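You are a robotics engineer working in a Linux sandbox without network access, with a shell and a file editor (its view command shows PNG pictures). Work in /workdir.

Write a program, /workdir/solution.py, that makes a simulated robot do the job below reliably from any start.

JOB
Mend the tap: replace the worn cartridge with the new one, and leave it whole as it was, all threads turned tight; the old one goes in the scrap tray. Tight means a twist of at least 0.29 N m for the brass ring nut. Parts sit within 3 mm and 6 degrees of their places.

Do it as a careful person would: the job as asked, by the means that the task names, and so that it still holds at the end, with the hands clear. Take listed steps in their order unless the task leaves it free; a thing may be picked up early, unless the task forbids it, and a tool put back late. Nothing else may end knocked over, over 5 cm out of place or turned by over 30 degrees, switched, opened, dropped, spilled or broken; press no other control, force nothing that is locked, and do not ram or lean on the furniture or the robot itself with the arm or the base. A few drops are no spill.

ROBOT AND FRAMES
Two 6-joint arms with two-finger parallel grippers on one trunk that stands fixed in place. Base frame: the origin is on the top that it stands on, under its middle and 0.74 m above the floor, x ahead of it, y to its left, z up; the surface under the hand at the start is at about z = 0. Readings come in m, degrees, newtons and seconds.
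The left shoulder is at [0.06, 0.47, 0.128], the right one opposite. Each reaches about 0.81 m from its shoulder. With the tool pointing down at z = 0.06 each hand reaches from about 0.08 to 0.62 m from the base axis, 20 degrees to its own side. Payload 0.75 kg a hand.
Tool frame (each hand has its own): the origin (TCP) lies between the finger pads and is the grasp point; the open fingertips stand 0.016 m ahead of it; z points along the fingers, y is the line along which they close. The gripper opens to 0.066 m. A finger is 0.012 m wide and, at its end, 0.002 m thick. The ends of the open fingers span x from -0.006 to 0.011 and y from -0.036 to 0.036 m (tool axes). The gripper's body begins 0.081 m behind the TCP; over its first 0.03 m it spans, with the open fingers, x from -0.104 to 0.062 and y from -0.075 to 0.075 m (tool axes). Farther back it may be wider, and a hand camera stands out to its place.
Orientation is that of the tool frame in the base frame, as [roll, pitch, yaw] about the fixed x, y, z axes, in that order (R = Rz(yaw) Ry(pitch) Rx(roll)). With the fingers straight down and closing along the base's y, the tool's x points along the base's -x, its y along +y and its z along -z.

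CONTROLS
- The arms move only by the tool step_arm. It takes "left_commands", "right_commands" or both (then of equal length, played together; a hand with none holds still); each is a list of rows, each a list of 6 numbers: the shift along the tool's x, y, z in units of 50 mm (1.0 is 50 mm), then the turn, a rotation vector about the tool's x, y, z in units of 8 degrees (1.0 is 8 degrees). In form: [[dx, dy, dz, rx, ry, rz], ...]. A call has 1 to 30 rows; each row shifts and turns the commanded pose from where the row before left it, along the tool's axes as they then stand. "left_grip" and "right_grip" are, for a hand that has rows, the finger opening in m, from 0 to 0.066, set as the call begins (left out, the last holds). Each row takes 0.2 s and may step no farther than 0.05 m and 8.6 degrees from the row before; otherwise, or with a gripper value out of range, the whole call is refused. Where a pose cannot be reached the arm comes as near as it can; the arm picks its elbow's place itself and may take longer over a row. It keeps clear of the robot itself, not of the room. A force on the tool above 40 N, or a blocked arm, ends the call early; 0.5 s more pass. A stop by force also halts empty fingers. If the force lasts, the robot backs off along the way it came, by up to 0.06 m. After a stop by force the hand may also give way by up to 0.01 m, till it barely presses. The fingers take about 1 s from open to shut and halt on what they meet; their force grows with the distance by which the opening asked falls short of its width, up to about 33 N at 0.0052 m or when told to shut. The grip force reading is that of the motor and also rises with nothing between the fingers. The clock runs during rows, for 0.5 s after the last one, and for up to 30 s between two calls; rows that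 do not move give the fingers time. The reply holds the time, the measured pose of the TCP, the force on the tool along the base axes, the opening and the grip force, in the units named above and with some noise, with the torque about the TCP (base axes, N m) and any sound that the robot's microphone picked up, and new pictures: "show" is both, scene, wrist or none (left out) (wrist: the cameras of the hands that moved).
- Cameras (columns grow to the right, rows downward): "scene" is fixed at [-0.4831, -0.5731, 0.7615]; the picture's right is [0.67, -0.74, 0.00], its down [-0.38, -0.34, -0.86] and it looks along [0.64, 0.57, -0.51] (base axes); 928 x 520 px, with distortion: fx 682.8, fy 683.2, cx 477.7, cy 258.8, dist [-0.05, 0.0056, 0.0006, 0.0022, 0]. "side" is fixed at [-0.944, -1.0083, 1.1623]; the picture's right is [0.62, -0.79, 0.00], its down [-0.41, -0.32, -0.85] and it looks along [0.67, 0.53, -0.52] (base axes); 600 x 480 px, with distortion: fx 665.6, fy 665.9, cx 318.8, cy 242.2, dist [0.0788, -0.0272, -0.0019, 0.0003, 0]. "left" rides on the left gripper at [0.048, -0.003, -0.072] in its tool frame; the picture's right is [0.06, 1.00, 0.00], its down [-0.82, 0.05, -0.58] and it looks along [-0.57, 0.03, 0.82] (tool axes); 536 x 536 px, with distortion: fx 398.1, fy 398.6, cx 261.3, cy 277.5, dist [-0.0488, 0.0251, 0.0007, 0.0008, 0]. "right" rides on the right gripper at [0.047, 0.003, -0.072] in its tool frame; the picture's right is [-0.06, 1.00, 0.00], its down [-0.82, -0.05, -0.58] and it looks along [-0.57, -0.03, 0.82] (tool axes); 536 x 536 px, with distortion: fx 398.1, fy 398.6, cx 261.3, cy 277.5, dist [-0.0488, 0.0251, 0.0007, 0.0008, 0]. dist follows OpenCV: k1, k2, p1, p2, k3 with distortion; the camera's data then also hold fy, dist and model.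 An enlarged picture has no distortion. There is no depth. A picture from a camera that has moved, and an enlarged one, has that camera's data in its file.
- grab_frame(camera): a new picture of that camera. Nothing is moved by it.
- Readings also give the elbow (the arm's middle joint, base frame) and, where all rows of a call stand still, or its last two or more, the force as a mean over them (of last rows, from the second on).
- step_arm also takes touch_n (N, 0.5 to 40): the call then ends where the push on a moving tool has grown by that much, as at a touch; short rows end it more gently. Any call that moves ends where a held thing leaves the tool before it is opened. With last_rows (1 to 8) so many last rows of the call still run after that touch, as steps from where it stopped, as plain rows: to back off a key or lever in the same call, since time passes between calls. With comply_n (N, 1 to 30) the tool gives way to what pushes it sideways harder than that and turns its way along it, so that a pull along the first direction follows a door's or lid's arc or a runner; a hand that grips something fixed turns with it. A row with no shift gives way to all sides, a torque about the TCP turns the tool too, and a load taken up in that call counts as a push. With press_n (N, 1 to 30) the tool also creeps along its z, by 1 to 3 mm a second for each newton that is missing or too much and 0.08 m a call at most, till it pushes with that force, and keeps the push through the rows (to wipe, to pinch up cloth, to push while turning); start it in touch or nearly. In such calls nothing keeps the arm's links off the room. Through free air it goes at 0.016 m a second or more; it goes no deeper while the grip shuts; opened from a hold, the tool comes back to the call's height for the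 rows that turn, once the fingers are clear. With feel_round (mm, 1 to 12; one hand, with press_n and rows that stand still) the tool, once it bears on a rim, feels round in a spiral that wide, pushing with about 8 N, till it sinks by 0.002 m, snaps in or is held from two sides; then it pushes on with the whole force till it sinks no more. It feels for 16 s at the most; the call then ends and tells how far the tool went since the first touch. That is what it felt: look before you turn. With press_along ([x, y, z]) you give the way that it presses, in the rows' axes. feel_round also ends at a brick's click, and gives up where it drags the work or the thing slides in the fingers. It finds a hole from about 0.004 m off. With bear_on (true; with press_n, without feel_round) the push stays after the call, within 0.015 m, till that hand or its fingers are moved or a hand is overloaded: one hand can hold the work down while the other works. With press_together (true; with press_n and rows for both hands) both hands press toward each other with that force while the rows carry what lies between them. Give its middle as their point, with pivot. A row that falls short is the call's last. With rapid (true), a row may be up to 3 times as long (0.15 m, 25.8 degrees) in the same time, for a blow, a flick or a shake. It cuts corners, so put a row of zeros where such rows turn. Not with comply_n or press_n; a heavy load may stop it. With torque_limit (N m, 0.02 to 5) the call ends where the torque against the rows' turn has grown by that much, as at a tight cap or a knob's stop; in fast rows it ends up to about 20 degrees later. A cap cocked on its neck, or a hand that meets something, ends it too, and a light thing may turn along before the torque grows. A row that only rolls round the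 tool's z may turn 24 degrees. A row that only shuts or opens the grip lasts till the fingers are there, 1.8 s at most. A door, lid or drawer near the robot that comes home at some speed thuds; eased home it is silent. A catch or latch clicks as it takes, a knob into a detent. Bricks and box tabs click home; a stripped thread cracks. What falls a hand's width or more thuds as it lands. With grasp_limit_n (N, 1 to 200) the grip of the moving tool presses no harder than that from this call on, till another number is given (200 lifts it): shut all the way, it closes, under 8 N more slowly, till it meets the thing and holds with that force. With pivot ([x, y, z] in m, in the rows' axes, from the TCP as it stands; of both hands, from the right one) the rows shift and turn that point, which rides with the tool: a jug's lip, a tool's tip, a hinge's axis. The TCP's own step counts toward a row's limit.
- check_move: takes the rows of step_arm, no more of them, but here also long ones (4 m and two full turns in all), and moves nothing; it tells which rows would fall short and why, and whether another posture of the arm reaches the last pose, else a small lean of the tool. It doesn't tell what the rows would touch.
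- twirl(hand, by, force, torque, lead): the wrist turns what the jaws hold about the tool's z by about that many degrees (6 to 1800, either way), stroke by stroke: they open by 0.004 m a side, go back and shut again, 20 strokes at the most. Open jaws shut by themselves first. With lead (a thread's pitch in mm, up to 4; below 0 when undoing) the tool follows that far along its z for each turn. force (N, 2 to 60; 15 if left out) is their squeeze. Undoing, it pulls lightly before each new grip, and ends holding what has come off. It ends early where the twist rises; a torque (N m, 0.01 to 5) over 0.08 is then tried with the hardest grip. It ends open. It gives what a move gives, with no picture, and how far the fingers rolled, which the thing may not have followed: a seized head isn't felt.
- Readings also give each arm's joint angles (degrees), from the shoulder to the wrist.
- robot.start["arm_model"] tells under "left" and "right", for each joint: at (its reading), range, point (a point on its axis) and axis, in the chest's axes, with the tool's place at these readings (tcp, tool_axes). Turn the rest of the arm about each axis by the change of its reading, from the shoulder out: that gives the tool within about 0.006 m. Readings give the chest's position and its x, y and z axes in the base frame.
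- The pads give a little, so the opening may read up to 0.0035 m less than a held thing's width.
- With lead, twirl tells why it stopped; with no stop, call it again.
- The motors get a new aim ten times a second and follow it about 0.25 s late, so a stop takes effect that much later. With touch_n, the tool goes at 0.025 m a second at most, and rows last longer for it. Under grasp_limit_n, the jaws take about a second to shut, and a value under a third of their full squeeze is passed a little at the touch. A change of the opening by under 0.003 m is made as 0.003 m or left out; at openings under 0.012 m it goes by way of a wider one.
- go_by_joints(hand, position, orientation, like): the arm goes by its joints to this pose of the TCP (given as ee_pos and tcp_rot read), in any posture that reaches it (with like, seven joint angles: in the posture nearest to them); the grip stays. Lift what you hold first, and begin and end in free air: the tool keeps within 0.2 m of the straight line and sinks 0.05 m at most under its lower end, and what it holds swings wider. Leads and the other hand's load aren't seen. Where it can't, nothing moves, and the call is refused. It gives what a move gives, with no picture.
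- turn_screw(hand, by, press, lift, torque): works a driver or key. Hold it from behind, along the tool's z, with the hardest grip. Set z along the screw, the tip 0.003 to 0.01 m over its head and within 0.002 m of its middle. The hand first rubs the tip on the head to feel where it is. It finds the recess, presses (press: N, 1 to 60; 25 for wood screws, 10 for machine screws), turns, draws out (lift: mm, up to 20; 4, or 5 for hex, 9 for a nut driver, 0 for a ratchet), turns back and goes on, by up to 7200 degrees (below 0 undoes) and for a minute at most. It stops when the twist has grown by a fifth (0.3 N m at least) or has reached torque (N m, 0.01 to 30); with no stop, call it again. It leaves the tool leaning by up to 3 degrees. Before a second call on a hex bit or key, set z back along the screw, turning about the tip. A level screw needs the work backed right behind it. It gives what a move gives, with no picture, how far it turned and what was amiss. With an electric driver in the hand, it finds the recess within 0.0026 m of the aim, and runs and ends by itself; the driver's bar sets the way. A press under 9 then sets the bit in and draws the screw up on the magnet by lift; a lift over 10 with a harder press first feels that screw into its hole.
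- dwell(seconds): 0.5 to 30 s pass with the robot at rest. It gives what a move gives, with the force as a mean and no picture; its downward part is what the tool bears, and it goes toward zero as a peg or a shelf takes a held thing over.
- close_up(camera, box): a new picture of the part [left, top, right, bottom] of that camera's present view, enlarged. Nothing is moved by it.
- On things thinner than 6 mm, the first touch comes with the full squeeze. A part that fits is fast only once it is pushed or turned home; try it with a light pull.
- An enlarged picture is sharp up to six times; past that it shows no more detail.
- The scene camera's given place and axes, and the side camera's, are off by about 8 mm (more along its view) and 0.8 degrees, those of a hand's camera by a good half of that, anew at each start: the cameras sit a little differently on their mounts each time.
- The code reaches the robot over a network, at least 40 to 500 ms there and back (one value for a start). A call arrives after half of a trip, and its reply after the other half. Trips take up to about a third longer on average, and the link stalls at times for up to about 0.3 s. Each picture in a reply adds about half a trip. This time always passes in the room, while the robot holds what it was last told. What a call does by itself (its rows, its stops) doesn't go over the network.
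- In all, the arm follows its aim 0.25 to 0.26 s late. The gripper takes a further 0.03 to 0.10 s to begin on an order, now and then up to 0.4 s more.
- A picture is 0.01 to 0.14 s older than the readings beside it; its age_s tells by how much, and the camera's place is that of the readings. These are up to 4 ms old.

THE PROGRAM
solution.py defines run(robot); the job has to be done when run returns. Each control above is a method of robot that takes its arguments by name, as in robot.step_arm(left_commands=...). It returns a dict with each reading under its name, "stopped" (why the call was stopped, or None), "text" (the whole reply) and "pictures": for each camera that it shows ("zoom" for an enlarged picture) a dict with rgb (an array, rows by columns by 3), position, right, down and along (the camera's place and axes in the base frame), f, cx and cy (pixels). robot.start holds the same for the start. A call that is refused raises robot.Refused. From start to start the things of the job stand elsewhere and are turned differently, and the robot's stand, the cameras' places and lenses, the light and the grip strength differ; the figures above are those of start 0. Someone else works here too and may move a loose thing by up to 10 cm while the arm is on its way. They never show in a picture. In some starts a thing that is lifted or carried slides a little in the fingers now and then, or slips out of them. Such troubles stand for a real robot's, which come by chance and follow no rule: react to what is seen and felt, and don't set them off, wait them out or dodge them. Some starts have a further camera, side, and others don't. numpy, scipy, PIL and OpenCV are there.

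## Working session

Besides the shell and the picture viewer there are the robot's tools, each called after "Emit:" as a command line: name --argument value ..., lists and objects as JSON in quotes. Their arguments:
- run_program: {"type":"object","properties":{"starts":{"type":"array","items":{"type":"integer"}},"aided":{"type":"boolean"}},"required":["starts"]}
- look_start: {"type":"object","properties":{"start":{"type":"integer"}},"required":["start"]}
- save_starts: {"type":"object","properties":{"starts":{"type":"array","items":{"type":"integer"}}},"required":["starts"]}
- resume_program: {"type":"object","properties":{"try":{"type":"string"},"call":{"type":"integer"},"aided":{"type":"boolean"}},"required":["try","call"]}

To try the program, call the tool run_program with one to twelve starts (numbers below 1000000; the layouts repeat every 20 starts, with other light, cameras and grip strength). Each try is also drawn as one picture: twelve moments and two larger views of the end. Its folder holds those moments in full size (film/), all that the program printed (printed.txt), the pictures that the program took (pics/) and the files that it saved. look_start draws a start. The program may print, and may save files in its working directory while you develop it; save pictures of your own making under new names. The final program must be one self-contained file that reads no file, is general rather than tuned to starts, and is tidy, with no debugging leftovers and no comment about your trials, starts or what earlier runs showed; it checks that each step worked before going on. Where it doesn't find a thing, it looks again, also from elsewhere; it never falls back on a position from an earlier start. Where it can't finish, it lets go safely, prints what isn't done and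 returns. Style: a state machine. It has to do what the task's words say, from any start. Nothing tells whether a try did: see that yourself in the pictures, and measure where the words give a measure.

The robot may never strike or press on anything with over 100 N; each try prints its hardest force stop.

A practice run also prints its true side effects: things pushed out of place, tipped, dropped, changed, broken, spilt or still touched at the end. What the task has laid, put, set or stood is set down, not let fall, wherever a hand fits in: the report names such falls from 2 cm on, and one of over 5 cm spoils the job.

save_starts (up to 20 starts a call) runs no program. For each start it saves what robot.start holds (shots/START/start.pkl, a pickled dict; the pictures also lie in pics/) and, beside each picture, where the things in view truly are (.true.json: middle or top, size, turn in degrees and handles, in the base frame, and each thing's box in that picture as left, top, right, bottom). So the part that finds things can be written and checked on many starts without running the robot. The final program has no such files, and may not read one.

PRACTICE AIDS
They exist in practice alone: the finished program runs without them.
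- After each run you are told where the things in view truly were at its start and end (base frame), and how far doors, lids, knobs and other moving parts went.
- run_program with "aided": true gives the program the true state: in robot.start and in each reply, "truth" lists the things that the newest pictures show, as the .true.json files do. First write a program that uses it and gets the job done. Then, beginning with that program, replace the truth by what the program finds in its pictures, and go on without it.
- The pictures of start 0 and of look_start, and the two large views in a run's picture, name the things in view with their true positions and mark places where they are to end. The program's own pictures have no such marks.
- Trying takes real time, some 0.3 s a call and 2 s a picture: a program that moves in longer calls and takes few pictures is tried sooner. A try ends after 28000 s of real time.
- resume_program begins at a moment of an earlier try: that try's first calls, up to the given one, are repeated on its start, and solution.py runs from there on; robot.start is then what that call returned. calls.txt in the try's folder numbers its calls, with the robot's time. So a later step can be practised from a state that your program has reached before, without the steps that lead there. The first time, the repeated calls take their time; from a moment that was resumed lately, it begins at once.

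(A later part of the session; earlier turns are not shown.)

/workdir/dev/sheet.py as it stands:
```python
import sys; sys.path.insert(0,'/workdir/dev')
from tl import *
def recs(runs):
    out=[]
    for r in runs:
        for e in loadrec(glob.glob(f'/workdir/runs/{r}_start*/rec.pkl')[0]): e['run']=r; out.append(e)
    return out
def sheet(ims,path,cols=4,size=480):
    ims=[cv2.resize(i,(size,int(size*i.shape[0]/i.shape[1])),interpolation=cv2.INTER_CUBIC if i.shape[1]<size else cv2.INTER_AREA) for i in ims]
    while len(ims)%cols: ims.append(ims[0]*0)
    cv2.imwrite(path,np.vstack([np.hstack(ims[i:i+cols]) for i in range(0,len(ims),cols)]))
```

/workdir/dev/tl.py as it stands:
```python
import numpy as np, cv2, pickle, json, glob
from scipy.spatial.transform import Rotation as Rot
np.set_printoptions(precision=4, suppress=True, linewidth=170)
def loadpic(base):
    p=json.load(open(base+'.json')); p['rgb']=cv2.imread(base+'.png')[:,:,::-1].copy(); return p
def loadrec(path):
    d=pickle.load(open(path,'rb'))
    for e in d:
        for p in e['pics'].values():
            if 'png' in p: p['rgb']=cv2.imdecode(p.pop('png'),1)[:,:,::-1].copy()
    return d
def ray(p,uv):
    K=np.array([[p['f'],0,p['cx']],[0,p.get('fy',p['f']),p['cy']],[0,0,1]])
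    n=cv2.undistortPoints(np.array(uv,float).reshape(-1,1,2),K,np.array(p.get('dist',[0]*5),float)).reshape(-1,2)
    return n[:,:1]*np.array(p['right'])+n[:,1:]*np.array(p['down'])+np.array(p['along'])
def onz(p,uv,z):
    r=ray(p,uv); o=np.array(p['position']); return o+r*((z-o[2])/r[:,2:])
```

```bash
cd /workdir; cat src/j_job.py
```

```text
# ---------------------------------------------------------------- the job

NUT_PITCH = 0.00133
NUT_TWIST = 0.48        # N m beyond the wrist's own friction; the job asks for 0.29
LEAST_NUT_TWIST = 0.36


class Mender(Scout):
    """The state machine: each state does one step, checks it and names the next state."""

    TRIES, VISITS = 4, 14   # how often a state may fail, and come up at all, for one part
    REMEDIES = {"press_home": "take_off", "screw_on": "unscrew", "tighten": "screw_on"}

    def __init__(self, robot):
        super().__init__(robot)
        waists = ((0.022, 0.034), (0.047, 0.0226))
        self.old = Part("worn cartridge", 0.082, 0.025, 0.056, 0.0226, waists)
        self.new = Part("new cartridge", 0.082, 0.025, 0.056, 0.0226, waists, prod=0.027, ledge=0.037)
        self.nut = Part("ring nut", 0.103, 0.004, 0.019, 0.048, [(0.011, 0.048)], ends=0.018)
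        self.lever = Part("lever", 0.140, 0.002, 0.023, 0.0473, prod=0.028)
        self.button = Part("button", 0.160, 0.002, 0.0255, 0.0203, [(0.012, 0.0203)], ends=0.0, prod=0.012)
        ring = Part("white ring", 0.123, 0.0, 0.0178, 0.0408, [(0.0065, 0.0408)], ends=0.015)
        dome = Part("dome", 0.100, 0.002, 0.032, 0.053, [(0.019, 0.053)], ends=0.02, prod=0.032)
        self.build = [self.new, self.nut, ring, dome, self.lever, self.button]
        self.stack = [self.old] + self.build[1:]    # what is on the tap, from the bottom up
        self.worker = None      # the arm that works at the tap
        self.part = None        # the part in hand, or next in line
        self.failed = None      # the state that last failed
        self.crowded = False    # whether the worn cartridge has to wait until the other parts are off the table

    def run(self):
        state, visits, failures = "look_round", Counter(), Counter()
        while state != "done":
            key = (state, self.part)
            visits[key] += 1
            if visits[key] > self.VISITS or failures[key] >= self.TRIES:
                state = "give_up"
            try:
                state = getattr(self, state)()
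            except Trouble as trouble:
                print(f"{state}: {trouble}")
                failures[key] += 1
                self.failed, state = state, "recover" if self.part else "look_round"

    # ------------------------------------------------------------ where things are

    def seat(self, part):
        return self.tap @ upright(UP * part.seat, part.yaw)

    def put(self, part, pose):
        part.pose, part.grip = pose, None
        self.room.set_part(part)

    def place_tap(self):
        self.room.set_tap(self.tap)
        for part in self.stack:
            self.put(part, self.seat(part))

    def on_tap(self):
        return ["tap"] + [part.name for part in self.stack]

    def stack_top(self):
        return max([COLLAR_TOP] + [part.seat + part.shape.height for part in self.stack if part is not self.part])

    def over_tap(self, pose):
        return apart(pose, self.tap) < 0.045 and pose[2, 3] > 0.07

    def scrapped(self):
        """Whether the worn cartridge lies in the tray."""
        if self.tray is None or self.old in self.stack or self.old.grip:
            return False
        corners = apply(inverse(self.tray) @ self.old.pose, self.old.shape.hull)
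        return (abs(corners[:, :2]) < TRAY[:2]).all() and corners[:, 2].min() < TRAY[2] - 0.01

    def next_part(self):
        """The part whose turn it is, or None when all is done."""
        if self.old in self.stack:
            return self.stack[-1]
        scrap, build = [self.old] * (not self.scrapped()), [part for part in self.build if part not in self.stack]
        return next(iter(build + scrap if self.crowded else scrap + build), None)

    def planner(self):
        arms = sorted(self.arms, key=lambda arm: arm is not self.worker)
        loose = [part for part in (self.old, *self.build) if part is not self.part and part not in self.stack]
        return Planner(self.room, self.part, arms, self.tap, self.tray if self.part is self.old else None, loose)

    # ------------------------------------------------------------ states: taking stock

    def look_round(self):
        self.sweep_table()
        return "find_tap"

    def find_tap(self):
        """Go over each red spot that may be the tap's button, until the whole tap shows below it."""
        spots = [(tap_under(view, point, YAWS, 0)[0], point) for view in self.views()
                 for point in view.buttons() if self.in_reach(point)]
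        for point in [point for _, point in sorted(spots, key=lambda spot: -spot[0])][:5] + self.tiles():
            arm = self.use(self.nearest(point))
            view = self.look_at(np.r_[point[:2], 0.1], SAFE_HEIGHT - 0.1, 0.05)
            for button in view.buttons() if view else []:
                score, tap = tap_under(view, button, span(175 * DEG, 9 * DEG), 8 * DEG)
                fit = Fit(view, tap_outline, tap, spread_of(0.01, 3 * DEG), reaches=(6, 4, 2.5, 2))
                if score > 0.5 and fit.share > 0.6 and arm.found_mount is not None:
                    self.survey = Survey(self.arms, upright(button, yaw_of(fit.pose)))
                    self.survey.add(arm, view, fit)
                    return "calibrate"
        raise Trouble("the tap is not found")

    def calibrate(self):
        """Look at the tap from several sides with each hand, until each sees it where it expects it."""
        self.worker = min(self.arms,
                          key=lambda arm: norm(arm.chain.shoulder - self.tap[:3, 3]) - 0.05 * (arm is self.arm))
        rounds = ((0, 0.21, 0.05), (-55, 0.16, 0.04), (0, 0.15, 0.08), (55, 0.16, 0.04), (0, 0.19, 0.17),
                  (0, 0.12, 0.26), (0, 0.14, 0.03))
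        closer = ((110, 0.14, 0.02), (55, 0.125, 0), (-55, 0.125, 0), (-110, 0.14, 0.02), (0, 0.12, 0))
        for arm in sorted(self.arms, key=lambda arm: arm is not self.worker):
            self.use(arm)
            seen = [self.sight_tap(*each) for each in (rounds + closer if arm is self.worker else rounds)]
            if arm is self.worker and (sum(miss < 0.05 for miss in seen) < 5 or min(seen[-3:]) > 0.0015):
                raise Trouble("the hand does not see the tap where it should")
        return "take_stock"

    def sight_tap(self, roll, distance, back):
        """Add one sight of the tap; returns how far its top was from where it was expected."""
        self.place_tap()
        view = self.look_at(self.tap[:3, 3] + UP * 0.1, distance, back, rolls=(roll,))
        if view is None or self.arm.found_mount is None:
            return np.inf
        top, doubt = apply(self.tap, UP * BUTTON_TOP), self.survey.doubt(self.arm)
        starts = [self.tap] + [tap_under(view, button, yaw_of(self.tap) + span(24 * DEG, 6 * DEG), 8 * DEG)[1]
                               for button in view.buttons() if norm(button - top) < 0.07]
        swings = frame(top) @ nudges(roll=span(3 * DEG, 3 * DEG), pitch=span(3 * DEG, 3 * DEG)) @ frame(-top)
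        fit = max((Fit(view, tap_outline, self.tap, 4 * doubt, swing @ start, reaches=(8, 5, 3, 2))
                   for start in starts for swing in swings), key=lambda fit: fit.share)
        if fit.share < 0.6:
            return np.inf
        self.survey.add(self.arm, view, fit)
        return norm((apply(fit.pose, UP * BUTTON_TOP) - top)[:2])

    def take_stock(self):
        """Chart the leaflet and the bare table, find the tray and the new cartridge, and note how the lever stands."""
        self.place_tap()
        leaflet, score = find_leaflet(self.views(fixed=False))
        if score > 0.2:
            self.room.set_leaflet(leaflet)
        self.room.chart(self.views(), self.tap)
        for point in self.glimpses(self.trays)[:1]:
            self.tray = upright(point)
        for point in self.glimpses(lambda view: view.blobs(view.coloured(BLUE), 0.028, 0.04))[:1]:
            self.put(self.new, upright(point))
        self.seek_tray()
        self.put(self.new, self.seek(self.new))
        self.lever.yaw = self.lever_yaw()
        self.place_tap()
        return "plan"

    def top_view(self, part):
        """A picture of the part on the tap from close above, about along the spout."""
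        arm, point = self.use(self.worker), apply(self.seat(part), UP * 0.02)
        rolls = [wrap(yaw_of(self.tap) + side - arm.chain.bearing(point)) / DEG for side in (np.pi, 2.4, -2.4)]
        view = self.look_at(point, 0.1, 0.0, rolls)
        if view is None:
            raise Trouble(f"the hand cannot look at the {part.name}")
        return view

    def lever_yaw(self):
        """How the lever on the tap is turned from the spout's line; a turn too small to be measured counts as none."""
        view, seat = self.top_view(self.lever), self.tap @ frame(UP * self.lever.seat)
        poses = seat @ nudges(yaw=span(60 * DEG, 0.5 * DEG))
        yaw = yaw_of(inverse(seat) @ search(view, self.lever.shape.seen_in(seat, seat), poses, nudges(), 0.001)[1])
        return yaw if abs(yaw) > 2.7 * DEG else 0.0

    def plan(self):
        last, self.part, self.failed = self.part, self.next_part(), None
        if self.part is None:
            return "finish"
        if self.part is not last:
            self.part.stops.clear()
        if self.part in self.stack:
            return "unscrew" if self.part is self.nut else "take_off"
        if self.part is self.button and self.lever.shape is SHAPES["lever with button"]:
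            self.lever.shape = SHAPES["lever"]
            self.stack.append(self.button)
            self.place_tap()
            return "press_home"
        return "pick_up"

    # ------------------------------------------------------------ holding parts

    def come_round(self, tool):
        """Bring the open fingers round the part."""
        arm = self.arm
        arm.settle(backed(tool, 0.02), 0.001)
        arm.move(tool, stride=0.005)
        arm.settle(tool)
        arm.relax()

    def clasp(self, tool, grip):
        """Shut the fingers on the part that the tool pose was meant for, and check by its width that they have it."""
        arm, part = self.arm, self.part
        arm.grip(0.0)
        if abs(arm.width - grip.width) > 0.003:
            raise Trouble(f"the fingers do not have the {part.name}")
        offset = apply(inverse(tool), arm.pose[:3, 3]) * [1, 0, 1]
        self.hold(Grip(grip.pose @ frame(offset), grip.width))

    def hold(self, grip):
        part = self.part
        part.grip = part.taken = grip
        self.arm.load = part.load(grip)
        self.room.solids.pop(part.name, None)

    def held_pose(self):
        return self.arm.pose @ inverse(self.part.grip.pose)

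    def lift(self):
        """Raise the held part clear of what it lay on; off the tap it is drawn briskly, lest its catch takes again."""
        arm, part = self.arm, self.part
        tool, rise = arm.pose, 0.03
        if self.over_tap(self.held_pose()):
            foot = part.shape.lowest(self.held_pose())
            if foot < part.seat + part.bite + 0.004:
                if arm.push(raised(tool, part.seat + part.bite + 0.006 - foot), 25, stride=0.009) > 0.002:
                    raise Trouble(f"the {part.name} does not come off")
                arm.ease(tool)
            rise = self.stack_top() + 0.014 - foot
        if part in self.stack:
            self.stack.remove(part)
        arm.move(arm.chain.drawn_in(raised(tool, max(rise, 0.0))), stride=0.007)

    def gauge(self):
        """See how the part now sits in the fingers; says whether it has slid."""
        arm, part = self.arm, self.part
        if arm.width < 0.002:
            raise Trouble(f"the {part.name} has left the fingers")
        share, pose, slid = find_held(arm.look(), part.shape, arm.pose, arm.pose @ inverse(part.taken.pose))
        if share < SEEN:
            return False
        part.grip = Grip(inverse(pose) @ arm.pose, part.grip.width)
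        part.taken = part.grip if slid else part.taken
        arm.load = part.load(part.grip)
        return slid

    def let_go(self, pose):
        """Open the fingers round the part, which stays at that pose, and back clear of it."""
        arm, part, grip = self.arm, self.part, self.part.grip
        arm.grip(grip.opening)
        arm.load = NO_POINTS
        self.put(part, pose)
        arm.move(backed(arm.pose, part.hover(grip)), stride=0.008)

    # ------------------------------------------------------------ states: taking the tap apart

    def stance(self, tools, opening, load=NO_POINTS):
        """The best of these tool poses at the tap."""
        tool = self.room.best(self.use(self.worker), tools, opening, load, skip=self.on_tap(), back=0.025)
        if tool is None:
            raise Trouble(f"the hand cannot get at the {self.part.name} on the tap")
        return tool

    def take_off(self):
        part, grip = self.part, self.part.straight
        tool = self.stance(part.tools(part.pose, grip), grip.opening)
        height = max(self.stack_top() + TIP + 0.014, tool[2, 3] + part.hover(grip))
        self.room.travel(self.arm, at_height(tool, height), grip.opening)
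        self.come_round(tool)
        self.clasp(tool, grip)
        self.lift()
        if part is self.button and self.lever_follows(tool):
            self.carry_lever(tool)
        self.gauge()
        return "lay_down"

    def lever_follows(self, tool):
        """Whether the lever has come along with the button, which was taken at that tool pose."""
        arm, lever = self.arm, self.lever
        arm.move(raised(tool, 0.05), stride=0.01)
        view = arm.look()
        seated, along = (find_part(view, lever.shape, raised(lever.pose, rise), 0.003)[0].share
                         for rise in (0.0, arm.pose[2, 3] - tool[2, 3]))
        return along > max(seated, SEEN)

    def carry_lever(self, tool):
        """The button sits too fast to come out: it stays in the lever, and the two go as one part."""
        self.button.grip, self.part = None, self.lever
        self.lever.shape = SHAPES["lever with button"]
        self.stack.remove(self.lever)
        self.hold(Grip(inverse(self.lever.pose) @ tool, self.button.straight.width))

    def stroke(self):
        """The widest range of headings in which the hand can turn the nut."""
        headings = self.worker.chain.bearing(self.tap[:3, 3]) + span(110 * DEG, 10 * DEG)
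        tools = [hand_down(apply(self.seat(self.nut), UP * self.nut.grasp), heading) for heading in headings]
        best, clear = [], []
        for heading, gap in zip(headings, self.room.clearances(self.worker, tools, OPEN, skip=self.on_tap())):
            clear = clear + [heading] if gap > 0.008 else []
            best = max(best, clear, key=len)
        if len(best) < 7:
            raise Trouble("there is no room to turn the ring nut")
        return best[0], best[-1]

    def nut_tool(self, heading):
        return hand_down(self.nut.pose[:3, 3] + UP * self.nut.grasp, heading)

    def take_nut(self, heading):
        """Take hold of the nut on the tap; returns the tool's pose."""
        arm, tool = self.use(self.worker), self.nut_tool(heading)
        if norm(arm.pose[:3, 3] - tool[:3, 3]) < 0.008:
            arm.grip(OPEN)
            arm.move(tool)
            arm.settle(tool, 0.0008)
            arm.relax()
        else:
            self.room.travel(arm, at_height(tool, self.stack_top() + TIP + 0.014), OPEN)
            self.come_round(tool)
        self.clasp(tool, self.nut.straight)
        return tool

    def turn_nut(self, angle, pace, limit):
        """Turn the held nut; returns how far it went and whether the twist grew by `limit`, which ends that."""
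        arm, nut = self.arm, self.nut
        before = arm.q[5]
        stopped = arm.spin(angle, pace, torque_limit=limit)
        turned = arm.chain.sense * (arm.q[5] - before)
        height = nut.pose[2, 3] + NUT_PITCH * turned / (2 * np.pi)
        nut.pose = at_height(self.tap, np.clip(height, nut.seat, nut.seat + nut.bite))
        return abs(turned), stopped

    def unscrew(self):
        """Undo the nut stroke by stroke, trying it with a light pull after each."""
        low, high = self.stroke()
        for _ in range(int(2200 * DEG / (high - low))):
            self.take_nut(low)
            if self.turn_nut(15 * DEG, 3 * DEG, 1.5)[1] or self.turn_nut(high - low - 15 * DEG, 8 * DEG, 1.5)[1]:
                raise Trouble("the ring nut does not turn")
            tool = self.nut_tool(high)
            if self.arm.push(raised(tool, 0.008), 8) < 0.002:
                self.arm.ease(tool)
                self.lift()
                self.gauge()
                return "lay_down"
            self.arm.relax()
        raise Trouble("the ring nut does not come off")

    # ------------------------------------------------------------ states: parts on the table

    def find(self):
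        self.put(self.part, self.seek(self.part))
        return "pick_up" if self.over_tap(self.part.pose) else "plan"

    def fit_to_go_on(self):
        """Whether the held part is due on the tap, and is held from straight above by the worker."""
        part = self.part
        return part is self.next_part() and part is not self.old and self.arm is self.worker \
            and part.grip.pose[2, 2] < -np.cos(9 * DEG) and abs(self.arm.width - part.straight.width) < 0.003 \
            and norm(step_of(inverse(part.straight.pose) @ part.grip.pose)[:3]) < 0.008 \
            and (part is not self.lever or part.grip.pose[1, 1] < -0.9)

    def pick_up(self):
        part = self.part
        way = self.planner().way(due=part is self.next_part())
        if way is None and part is self.old and not self.crowded:
            self.crowded = True
            return "plan"
        if way is None:
            raise Trouble(f"the hands cannot get at the {part.name}")
        arm, grip, tool = way
        hover = part.hover(grip)
        self.room.travel(self.use(arm), backed(tool, hover + 0.02), grip.opening)
        for doubt in (0.02, 0.004):
            fit, pose = find_part(arm.look(), part.shape, tool @ inverse(grip.pose), doubt)
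            if fit.share < SEEN:
                return "find"
            self.put(part, pose)
            tool = pose @ grip.pose
            arm.settle(backed(tool, hover), 0.0015)
        self.come_round(tool)
        self.clasp(tool, grip)
        self.lift()
        self.gauge()
        return "put_on" if self.fit_to_go_on() else "lay_down"

    def place_for(self):
        """The tool pose that sets the held part down: in the tray if it belongs there and the hand gets there."""
        arm, part = self.arm, self.part
        if part is self.old and self.planner().into_tray(arm, part.grip) is not None:
            self.seek_tray()
            tool = self.planner().into_tray(arm, part.grip)
            if tool is not None:
                return raised(tool, -0.006)
        tool = self.planner().setting(arm, part.grip)
        if tool is None:
            raise Trouble(f"there is no place for the {part.name}")
        return tool

    def lay_down(self):
        arm, part = self.arm, self.part
        tool = self.place_for()
        pose = tool @ inverse(part.grip.pose)
        self.room.travel(arm, raised(tool, 0.045 if part is self.old else 0.025))
        if self.gauge():
            return "lay_down"
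        tool = pose @ part.grip.pose
        arm.settle(raised(tool, 0.017), 0.002)
        if not 0.001 < arm.push(raised(tool, -0.02), 4, stride=0.0025) < 0.033:
            raise Trouble(f"the {part.name} does not meet the table where it should")
        arm.relax()
        part.stops.append(pose)
        enough = SURE if self.failed or lean_of(tool) > 9 * DEG else SEEN
        self.let_go(frame(np.minimum(self.held_pose()[:3, 3], [1, 1, pose[2, 3] + 0.002]), pose[:3, :3]))
        if tilt_of(pose) > DEG or find_part(arm.look(), part.shape, part.pose, 0.004)[0].share < enough:
            return "find"
        if part is self.old and self.scrapped():
            self.seek_tray()
        return "plan"

    # ------------------------------------------------------------ states: building the tap up

    def put_on(self):
        """Lower the held part onto the tap until it rests on its seat, its thread or its catch."""
        arm, part = self.arm, self.part
        tool = self.stance(part.tools(self.seat(part), part.grip), part.grip.opening, arm.load)
        seat = tool @ inverse(part.grip.pose)
        self.room.travel(arm, at_height(seat, self.stack_top() + 0.014) @ part.grip.pose)
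        for x, y in ((0, 0), (1, 0), (-1, 0), (0, 1), (0, -1)):
            self.gauge()
            if not self.fit_to_go_on():
                return "lay_down"
            tool = seat @ frame([0.0015 * x, 0.0015 * y, 0]) @ part.grip.pose
            arm.settle(raised(tool, self.stack_top() + 0.007 - part.seat), 0.0005, part.grasp)
            arm.heard = ""
            arm.push(raised(tool, -0.005), 7)
            if self.held_pose()[2, 3] < part.seat + part.bite + 0.0028:
                break
            arm.ease(tool)
            arm.move(raised(tool, self.stack_top() + 0.012 - part.seat), stride=0.005)
        else:
            raise Trouble(f"the {part.name} does not go on")
        if part.prod:
            arm.push(raised(tool, -0.005), 18, "snap", 0.002)
        arm.ease(tool)
        self.stack.append(part)
        if part is self.nut:
            part.pose = raised(self.seat(part), part.bite)
            return "screw_on"
        self.let_go(self.seat(part))
        return "press_home" if part.prod and "snap" not in arm.heard else "inspect"

    def press_home(self):
        """Press on the part's top with the fingertips until it snaps in or sits at its height."""
        part = self.part
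        prod = hand_down(UP * (part.seat + part.ledge + TIP), 0) @ frame([-0.0034, 0, 0])
        tool = self.stance(round_about(self.tap[:3, 3], prod), part.prod)
        arm, clear = self.arm, raised(tool, part.bite + part.shape.height - part.ledge + 0.012)
        self.room.travel(arm, clear, part.prod)
        arm.settle(raised(tool, part.bite + 0.008))
        arm.push(raised(tool, -0.005), 27, "snap", 0.002)
        proud = arm.pose[2, 3] - tool[2, 3]
        arm.ease(tool)
        arm.move(clear, stride=0.008)
        if "snap" not in arm.heard and proud > 0.0012:
            raise Trouble(f"the {part.name} does not go home")
        return "inspect"

    def inspect(self):
        """See that the part is on its seat and turned as it was; in doubt, look again from above."""
        part, seat = self.part, self.seat(self.part)
        fit, pose = find_part(self.arm.look(), part.shape, seat, 0.006)
        if fit.share < LIKELY:
            fit, pose = find_part(self.top_view(part), part.shape, seat, 0.006)
        askew = part is self.lever and abs(yaw_of(inverse(seat) @ pose)) > 3 * DEG
        if fit.share < SEEN or apart(pose, seat) > 0.005 or askew and abs(self.lever_yaw() - part.yaw) > 4 * DEG:
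            self.stack.remove(part)
            raise Trouble(f"the {part.name} does not show on its seat")
        return "plan"

    def screw_on(self):
        """Run the nut down its thread until the twist rises; if it does so early, the nut is cocked."""
        low, high = self.stroke()
        for _ in range(int(1700 * DEG / (high - low)) + 2):
            tool = self.take_nut(high)
            self.arm.move(raised(tool, -0.002), force=2.0)
            angle, stopped = self.turn_nut(low - high, 4 * DEG, 0.15)
            if stopped and self.nut.pose[2, 3] < self.nut.seat + 0.4 * self.nut.bite:
                return "tighten"
            if stopped and angle < 20 * DEG:
                break
        raise Trouble("the ring nut does not run down its thread")

    def tighten(self):
        arm, nut = self.arm, self.nut
        low, high = self.stroke()
        nut.pose = self.seat(nut)
        tool = self.take_nut(min(high, (low + high) / 2 + 40 * DEG))
        arm.grip(OPEN)
        arm.spin(-6 * DEG, 2 * DEG, hold=2)
        friction, twist = abs(arm.twist), 0.0
        self.clasp(tool, nut.straight)
        for _ in range(40):
            arm.spin(-1.5 * DEG, 2 * DEG, hold=2)
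            twist = max(twist, abs(arm.twist) - friction)
            if twist > NUT_TWIST:
                break
        arm.relax()
        self.let_go(self.seat(nut))
        if twist < LEAST_NUT_TWIST:
            raise Trouble("the ring nut does not get tight")
        print(f"The ring nut is tight at {twist:.2f} N m.")
        return "plan"

    # ------------------------------------------------------------ states: after a failed step, and the end

    def still_holds(self):
        """Whether the fingers carry the part; what else they have shut on at the tap belongs to the tap."""
        arm, part = self.arm, self.part
        if part.grip is None or part in self.stack:
            return False
        arm.grip(0.0)
        return abs(arm.width - part.grip.width) < 0.003 or arm.width > 0.002 and not self.over_tap(arm.pose)

    def recover(self):
        """Get the hand clear, with the part if it still has it, and go on from where the part now is."""
        arm, part = self.arm, self.part
        holds = self.still_holds()
        if holds and self.failed == "pick_up" and abs(arm.width - part.grip.width) > 0.003:
            arm.push(at_height(arm.pose, (part.pose @ part.grip.pose)[2, 3]), 4)    # it slid through: put it back
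        elif holds:
            if self.failed == "lay_down" and arm.pose[2, 3] < 0.1:
                self.room.rule_out(self.held_pose()[:3, 3])
            self.lift()
            return "lay_down"
        if part.grip:
            self.put(part, part.pose if part in self.stack else self.held_pose())
        arm.load = NO_POINTS
        if arm.pose[2, 3] < 0.25:
            arm.grip(min(OPEN, arm.width + 0.022))
            arm.move(arm.chain.drawn_in(backed(arm.pose, 0.07)), stride=0.008)
        return self.REMEDIES.get(self.failed, "plan") if part in self.stack else "find"

    def finish(self):
        for arm in self.arms:
            self.park(arm)
        print("The tap is mended and the worn cartridge is in the scrap tray.")
        return "done"

    def give_up(self):
        """Set down what is held, take the hands away and say what is left to do."""
        with suppress(Trouble):
            state = self.recover() if self.part else None
            for _ in range(self.TRIES):
                state = self.lay_down() if state == "lay_down" else None
        if self.part and self.part.grip:
            with suppress(Trouble):
                self.arm.push(at_height(self.arm.pose, 0.0), 4, stride=0.005)
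            with suppress(Trouble):
                self.let_go(self.held_pose())
        for arm in self.arms:
            with suppress(Trouble):
                self.park(arm)
        undone = ["the worn cartridge is still in the tap"] * (self.old in self.stack)
        undone += ["the worn cartridge is not in the scrap tray"] * (not self.scrapped())
        undone += [f"the {part.name} is not on the tap" for part in self.build if part not in self.stack]
        undone += [f"the {part.name} may not be home" for part in self.stack if part is self.part]
        print("Not done: " + "; ".join(undone) + ".")
        return "done"


def run(robot):
    Mender(robot).run()
```

```bash
cd /workdir; cp solution.py keep/final_b.py; md5sum solution.py
```

```text
a2a44bf4584fe03e014fc195db9449ac  solution.py
```

Emit:
run_program --starts '[303,305,308,310,311,316,319]'

```text
start 303: the program ran to its end; ended at 1581 s after 853 calls; force stops 0; side effects: none; picture: runs/042_start303/film.png
truly, at the start (base frame, m): new cartridge middle [0.271, -0.081, 0.038], turned 117.0 degrees; chrome dome middle [0.27, 0.05, 0.12], turned -90.0 degrees; tap lever middle [0.233, 0.05, 0.157], turned -90.0 degrees; red index button middle [0.27, 0.05, 0.168], turned -90.0 degrees; scrap tray top [0.141, -0.13, 0.004], turned -79.0 degrees; scrap tray middle [0.141, -0.13, 0.015], turned -79.0 degrees; tap leaflet middle [0.502, 0.395, 0.133], turned -89.0 degrees
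truly, at the end (base frame, m): new cartridge middle [0.27, 0.05, 0.12], turned -93.0 degrees; chrome dome middle [0.27, 0.05, 0.12], turned -91.0 degrees; tap lever middle [0.233, 0.05, 0.157], turned -90.0 degrees; red index button middle [0.27, 0.05, 0.168], turned -92.0 degrees; worn cartridge middle [0.14, -0.133, 0.042], turned 30.0 degrees; scrap tray top [0.141, -0.13, 0.004], turned -79.0 degrees; tap leaflet middle [0.502, 0.395, 0.133], turned -89.0 degrees
The ring nut is tight at 0.49 N m.
The tap is mended and the worn cartridge is in the scrap tray.

start 305: the program ran to its end; ended at 1200 s after 756 calls; force stops 0; side effects: none; picture: runs/042_start305/film.png
truly, at the start (base frame, m): new cartridge middle [0.134, 0.126, 0.038], turned -129.0 degrees; chrome dome middle [0.27, 0.15, 0.12], turned -90.0 degrees; tap lever middle [0.233, 0.15, 0.157], turned -90.0 degrees; red index button middle [0.27, 0.15, 0.168], turned -90.0 degrees; scrap tray top [0.342, -0.087, 0.004], turned -85.0 degrees; tap leaflet middle [0.467, 0.474, 0.133], turned -96.0 degrees
truly, at the end (base frame, m): new cartridge middle [0.27, 0.15, 0.12], turned -53.0 degrees; chrome dome middle [0.27, 0.15, 0.12], turned -90.0 degrees; tap lever middle [0.233, 0.149, 0.157], turned -89.0 degrees; red index button middle [0.27, 0.15, 0.168], turned -92.0 degrees; worn cartridge middle [0.339, -0.087, 0.042], turned -105.0 degrees; scrap tray top [0.342, -0.087, 0.004], turned -85.0 degrees; tap leaflet middle [0.467, 0.474, 0.133], turned -96.0 degrees
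The ring nut is tight at 0.49 N m.
The tap is mended and the worn cartridge is in the scrap tray.

start 308: the program ran to its end; ended at 1303 s after 763 calls; force stops 0; side effects: none; picture: runs/042_start308/film.png
truly, at the start (base frame, m): new cartridge middle [0.263, 0.129, 0.038], turned 179.0 degrees; chrome dome middle [0.22, 0.0, 0.12], turned -90.0 degrees; tap lever middle [0.183, 0.0, 0.157], turned -90.0 degrees; red index button middle [0.22, 0.0, 0.168], turned -90.0 degrees; scrap tray top [0.344, -0.109, 0.004], turned -138.0 degrees; scrap tray middle [0.344, -0.109, 0.015], turned -138.0 degrees; tap leaflet middle [0.512, 0.257, 0.133], turned -73.0 degrees
truly, at the end (base frame, m): new cartridge middle [0.22, 0.0, 0.12], turned -161.0 degrees; chrome dome middle [0.22, 0.0, 0.12], turned -91.0 degrees; tap lever middle [0.183, 0.0, 0.157], turned -90.0 degrees; red index button middle [0.22, 0.0, 0.168], turned -90.0 degrees; worn cartridge middle [0.345, -0.111, 0.042], turned -121.0 degrees; tap leaflet middle [0.512, 0.257, 0.133], turned -73.0 degrees
The ring nut is tight at 0.49 N m.
The tap is mended and the worn cartridge is in the scrap tray.

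start 310: the program ran to its end; ended at 1138 s after 706 calls; force stops 0; side effects: none; picture: runs/042_start310/film.png
truly, at the start (base frame, m): new cartridge middle [0.101, -0.023, 0.038], turned 1.0 degrees; chrome dome middle [0.07, 0.15, 0.12], turned -90.0 degrees; tap lever middle [0.033, 0.15, 0.157], turned -90.0 degrees; red index button middle [0.07, 0.15, 0.168], turned -90.0 degrees; scrap tray top [0.119, -0.186, 0.004], turned -54.0 degrees; tap leaflet middle [0.29, 0.335, 0.133], turned -101.0 degrees
truly, at the end (base frame, m): new cartridge middle [0.07, 0.15, 0.12], turned -40.0 degrees; chrome dome middle [0.07, 0.15, 0.12], turned -91.0 degrees; tap lever middle [0.033, 0.15, 0.157], turned -90.0 degrees; red index button middle [0.07, 0.15, 0.168], turned -138.0 degrees; worn cartridge middle [0.115, -0.186, 0.042], turned 75.0 degrees; scrap tray top [0.119, -0.186, 0.004], turned -54.0 degrees; tap leaflet middle [0.29, 0.335, 0.133], turned -101.0 degrees
The ring nut is tight at 0.51 N m.
The tap is mended and the worn cartridge is in the scrap tray.

start 311: the program ran to its end; ended at 1246 s after 761 calls; force stops 0; side effects: none; picture: runs/042_start311/film.png
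truly, at the start (base frame, m): new cartridge middle [0.224, -0.025, 0.038], turned -37.0 degrees; chrome dome middle [0.27, 0.15, 0.12], turned -90.0 degrees; tap lever middle [0.233, 0.15, 0.157], turned -90.0 degrees; red index button middle [0.27, 0.15, 0.168], turned -90.0 degrees; scrap tray top [0.183, -0.152, 0.004], turned -78.0 degrees; tap leaflet middle [0.482, 0.494, 0.133], turned -78.0 degrees
truly, at the end (base frame, m): new cartridge middle [0.27, 0.15, 0.12], turned -20.0 degrees; chrome dome middle [0.27, 0.15, 0.12], turned -91.0 degrees; tap lever middle [0.233, 0.15, 0.157], turned -90.0 degrees; red index button middle [0.27, 0.15, 0.168], turned -92.0 degrees; worn cartridge middle [0.181, -0.151, 0.042], turned -138.0 degrees; scrap tray top [0.183, -0.152, 0.004], turned -78.0 degrees; tap leaflet middle [0.482, 0.494, 0.133], turned -78.0 degrees
The ring nut is tight at 0.51 N m.
The tap is mended and the worn cartridge is in the scrap tray.

start 316: the program ran to its end; ended at 1154 s after 559 calls; force stops 0; side effects: hk lever is still touched; picture: runs/042_start316/film.png
truly, at the start (base frame, m): new cartridge middle [0.088, 0.007, 0.038], turned 142.0 degrees; chrome dome middle [0.07, 0.15, 0.12], turned -90.0 degrees; tap lever middle [0.033, 0.15, 0.157], turned -90.0 degrees; red index button middle [0.07, 0.15, 0.168], turned -90.0 degrees; scrap tray top [0.12, -0.144, 0.004], turned -83.0 degrees; tap leaflet middle [0.311, 0.277, 0.133], turned -80.0 degrees
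truly, at the end (base frame, m): new cartridge middle [-0.109, 0.201, 0.038], turned -35.0 degrees; white limit ring middle [0.2, 0.003, 0.005], turned -105.0 degrees; brass ring nut middle [-0.071, 0.272, 0.01], turned 81.0 degrees; chrome dome middle [0.03, 0.273, 0.02], turned 120.0 degrees; tap lever middle [0.007, 0.094, 0.063], turned 152.0 degrees; red index button middle [0.129, 0.303, 0.008], turned -75.0 degrees; worn cartridge middle [0.118, -0.146, 0.042], turned -104.0 degrees; scrap tray top [0.12, -0.144, 0.004], turned -83.0 degrees; tap leaflet middle [0.311, 0.277, 0.133], turned -80.0 degrees
take_off: the left arm was stopped: stopped in row 5 (left hand): the held thing left the tool; the commanded pose is now the measured one
put_on: the hand cannot get at the new cartridge on the tap
put_on: the hand cannot get at the new cartridge on the tap
put_on: the hand cannot get at the new cartridge on the tap
put_on: the hand cannot get at the new cartridge on the tap
Not done: the new cartridge is not on the tap; the ring nut is not on the tap; the white ring is not on the tap; the dome is not on the tap; the lever is not on the tap; the button is not on the tap.

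start 319: the program ran to its end; ended at 1526 s after 789 calls; force stops 0; side effects: none; picture: runs/042_start319/film.png
truly, at the start (base frame, m): new cartridge middle [0.235, 0.031, 0.038], turned 77.0 degrees; chrome dome middle [0.32, 0.1, 0.12], turned -90.0 degrees; tap lever middle [0.283, 0.1, 0.157], turned -90.0 degrees; red index button middle [0.32, 0.1, 0.168], turned -90.0 degrees; scrap tray top [0.376, -0.16, 0.004], turned -68.0 degrees; scrap tray middle [0.376, -0.16, 0.015], turned -68.0 degrees; tap leaflet middle [0.472, 0.461, 0.133], turned -73.0 degrees
truly, at the end (base frame, m): new cartridge middle [0.32, 0.1, 0.12], turned 108.0 degrees; chrome dome middle [0.32, 0.1, 0.12], turned -94.0 degrees; tap lever middle [0.283, 0.1, 0.157], turned -90.0 degrees; red index button middle [0.32, 0.1, 0.168], turned -93.0 degrees; worn cartridge middle [0.374, -0.161, 0.042], turned -135.0 degrees; scrap tray top [0.376, -0.16, 0.004], turned -68.0 degrees; tap leaflet middle [0.472, 0.461, 0.133], turned -73.0 degrees
The ring nut is tight at 0.55 N m.
The tap is mended and the worn cartridge is in the scrap tray.
```

```bash
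cd /workdir; md5sum solution.py; ls runs/042_start316 runs/042_start316/film; ls runs/042_start316/pics | wc -l; grep -n -i "left the tool\|thud\|sound" runs/042_start316/calls.txt | head; sed -n 1,3p runs/042_start316/calls.txt | cut -c1-300
```

```text
a2a44bf4584fe03e014fc195db9449ac  solution.py
runs/042_start316:
calls.txt
film
film.png
pics
printed.txt
solution.py

runs/042_start316/film:
00_0s.png
01_35s.png
02_85s.png
03_138s.png
04_202s.png
05_278s.png
06_353s.png
07_502s.png
08_695s.png
09_863s.png
10_1011s.png
11_1154s.png
226
1 2.2 s step_arm
2 2.5 s grab_frame
3 3.2 s grab_frame
```

View /workdir/runs/042_start316/film.png

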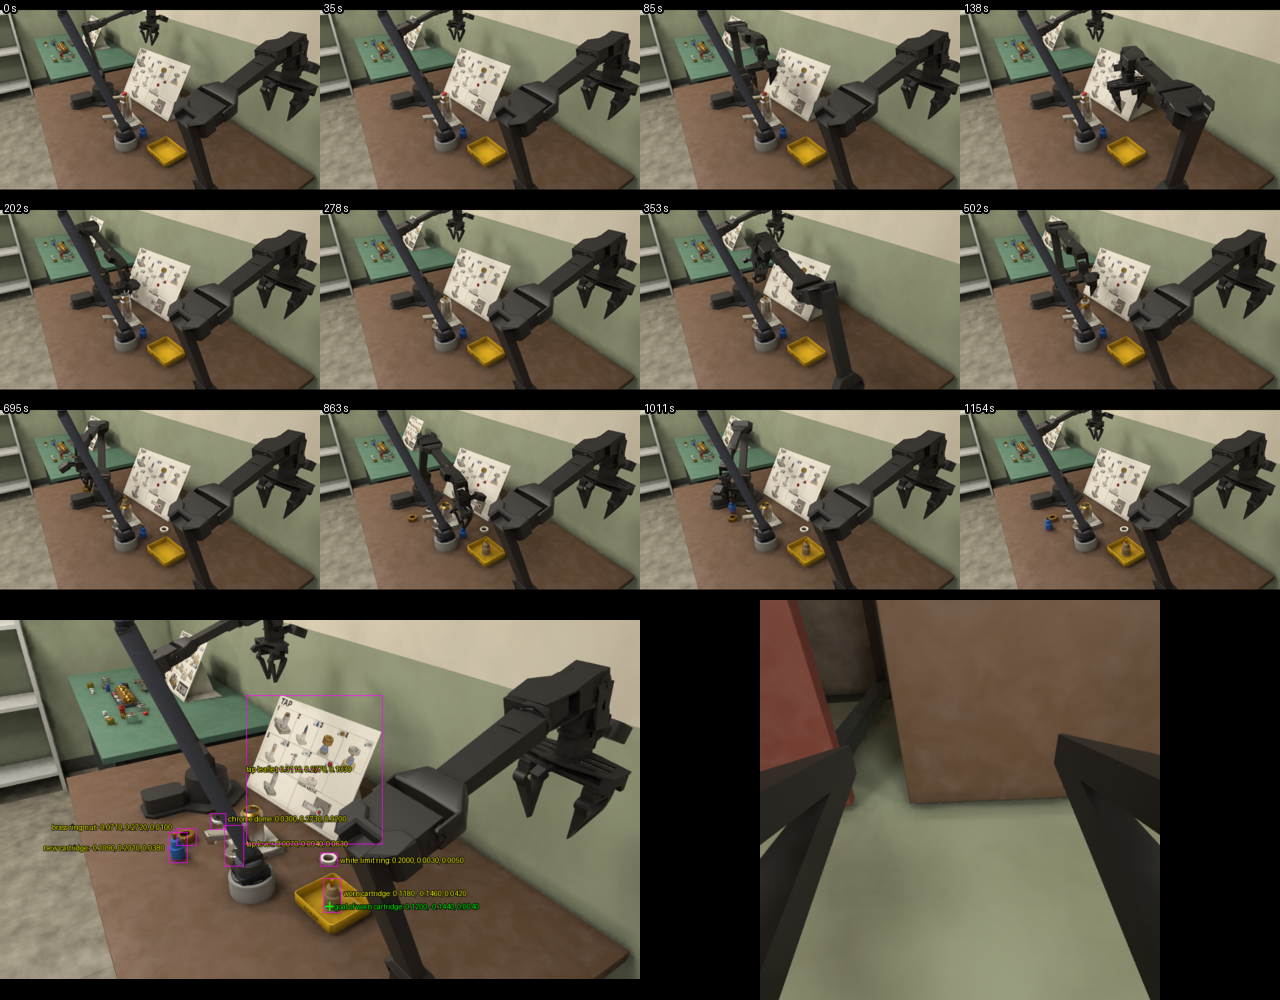

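```bash
cd /workdir; ls runs/042_start316/pics | grep png | tr '\n' ' '; echo; cat runs/042_start316/printed.txt; cat dev/show.py | head -30; awk '$2>195 && $2<360' runs/042_start316/calls.txt | cut -c1-40 | paste -sd' ' | cut -c1-3000
```

```text
000_left.png 000_right.png 000_scene.png 000_side.png 002_scene.png 003_side.png 005_left.png 008_left.png 010_left.png 013_left.png 017_right.png 019_right.png 022_right.png 024_right.png 028_left.png 031_left.png 034_left.png 036_left.png 039_left.png 041_left.png 044_left.png 046_left.png 049_left.png 051_left.png 054_left.png 060_right.png 063_right.png 065_right.png 068_right.png 070_right.png 073_right.png 075_right.png 078_right.png 080_right.png 083_right.png 085_right.png 090_left.png 112_left.png 113_left.png 116_left.png 129_left.png 150_left.png 152_scene.png 153_side.png 155_left.png 157_left.png 159_left.png 161_left.png 165_right.png 167_right.png 169_right.png 171_right.png 176_left.png 181_right.png 183_right.png 185_right.png 189_right.png 192_right.png 194_right.png 197_right.png 201_right.png 203_right.png 205_right.png 208_right.png 210_right.png 212_right.png 217_left.png 219_left.png 221_left.png 235_left.png 239_left.png 250_left.png 265_left.png 267_left.png 283_left.png 346_left.png 350_left.png 364_left.png 381_left.png 383_left.png 396_left.png 400_right.png 403_right.png 414_right.png 416_right.png 418_right.png 434_right.png 436_right.png 440_left.png 444_left.png 457_left.png 461_left.png 474_left.png 476_left.png 480_left.png 490_left.png 496_left.png 510_left.png 512_left.png 514_left.png 524_left.png 529_left.png 542_left.png 544_left.png 549_left.png 560_left.png 567_left.png 580_left.png 582_left.png 584_left.png 590_left.png 597_left.png 610_left.png 
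take_off: the left arm was stopped: stopped in row 5 (left hand): the held thing left the tool; the commanded pose is now the measured one
put_on: the hand cannot get at the new cartridge on the tap
put_on: the hand cannot get at the new cartridge on the tap
put_on: the hand cannot get at the new cartridge on the tap
put_on: the hand cannot get at the new cartridge on the tap
Not done: the new cartridge is not on the tap; the ring nut is not on the tap; the white ring is not on the tap; the dome is not on the tap; the lever is not on the tap; the button is not on the tap.
# show.py RUN n1 n2 ... [-z] : hand pictures of a run with the fits drawn
import sys,glob,pickle
sys.path.insert(0,'/workdir/dev')
from tl import loadrec
from sheet import sheet
for f in ('a_geo','b_cam','c_arm','d_shapes'): exec(open(f'/workdir/src/{f}.py').read())
def load(run): return loadrec(glob.glob(f'/workdir/runs/{run}*/rec.pkl')[0])
def V(e):
    v=View(e['pics']['p']); v.pose=e['tool']@e['mount']; hide_fingers(v,e['mount'],e['width']); return v
def draw(e,outline=None,pose=None,k=2):
    v=V(e); im=cv2.resize(v.rgb[:,:,::-1].astype(np.uint8),None,fx=k,fy=k,interpolation=cv2.INTER_CUBIC)
    for P,s in ([(pose,0)] if pose is not None else e.get('fits',[])[-1:]):
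        o=outline or (SHAPES[e['part']].seen_in(P,P) if e['part'] else tap_outline)
        E=o(apply(inverse(P),v.pose[:3,3]))
        for p in v.pixels(apply(P,E.points)): cv2.circle(im,tuple(np.round((p+0.5)*k-0.5).astype(int)),2,(0,255,0),-1)
    cv2.putText(im,'%d %s %s %s'%(e['n'],e['state'],e['part'],['%.2f'%s for _,s in e.get('fits',[])]),(5,30),0,1,(0,255,255),2)
    return im
if __name__=='__main__':
    ims=[]; a=sys.argv[1:]; size=480; cols=4
    if a[0].startswith('-'): cols=int(a.pop(0)[1:]); size=min(1072,1920//cols)
    for x in a:
        if '_' in x or len(x)==3 and x[0]=='0' or x.endswith(':'): R=load(x.rstrip(':'))
        else: ims.append(draw(R[int(x)-1]))
    sheet(ims,'/tmp/a.png',cols=min(cols,len(ims)),size=size)
90 195.1 s grab_frame 91 195.7 s grab_frame 92 201.7 s step_arm 93 202.1 s grab_frame 94 203.8 s step_arm 95 205.2 s step_arm 96 206.7 s step_arm 97 208.2 s step_arm 98 209.6 s step_arm 99 211.1 s step_arm 100 212.6 s step_arm 101 214.0 s step_arm 102 215.2 s step_arm 103 217.2 s step_arm 104 219.1 s step_arm 105 219.6 s grab_frame 106 225.3 s step_arm 107 226.8 s step_arm 108 228.1 s step_arm 109 230.1 s step_arm 110 231.4 s step_arm 111 232.7 s step_arm 112 233.8 s step_arm 113 236.1 s step_arm 114 238.2 s step_arm 115 239.5 s step_arm 116 240.8 s step_arm 117 241.8 s step_arm 118 244.6 s step_arm 119 246.5 s step_arm 120 248.8 s step_arm 121 251.7 s step_arm 122 255.7 s step_arm 123 256.3 s grab_frame 124 261.6 s step_arm 125 261.9 s grab_frame 126 262.5 s grab_frame 127 264.4 s step_arm 128 264.7 s grab_frame 129 267.4 s step_arm 130 267.8 s grab_frame 131 270.4 s step_arm 132 270.7 s grab_frame 133 273.4 s step_arm 134 273.8 s grab_frame 135 278.1 s step_arm 136 279.8 s step_arm 137 280.2 s grab_frame 138 282.9 s step_arm 139 283.2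 s grab_frame 140 285.9 s step_arm 141 286.3 s grab_frame 142 288.9 s step_arm 143 289.3 s grab_frame 144 293.6 s step_arm 145 300.7 s step_arm 146 301.7 s step_arm 147 302.1 s grab_frame 148 309.2 s step_arm 149 310.3 s step_arm 150 314.2 s step_arm 151 314.6 s grab_frame 152 317.3 s step_arm 153 317.8 s grab_frame 154 324.9 s step_arm 155 325.3 s grab_frame 156 332.5 s step_arm 157 333.8 s step_arm 158 334.1 s grab_frame 159 341.6 s step_arm 160 344.1 s step_arm 161 344.4 s grab_frame 162 347.9 s step_arm 163 348.4 s grab_frame 164 353.2 s step_arm 165 353.6 s grab_frame
```

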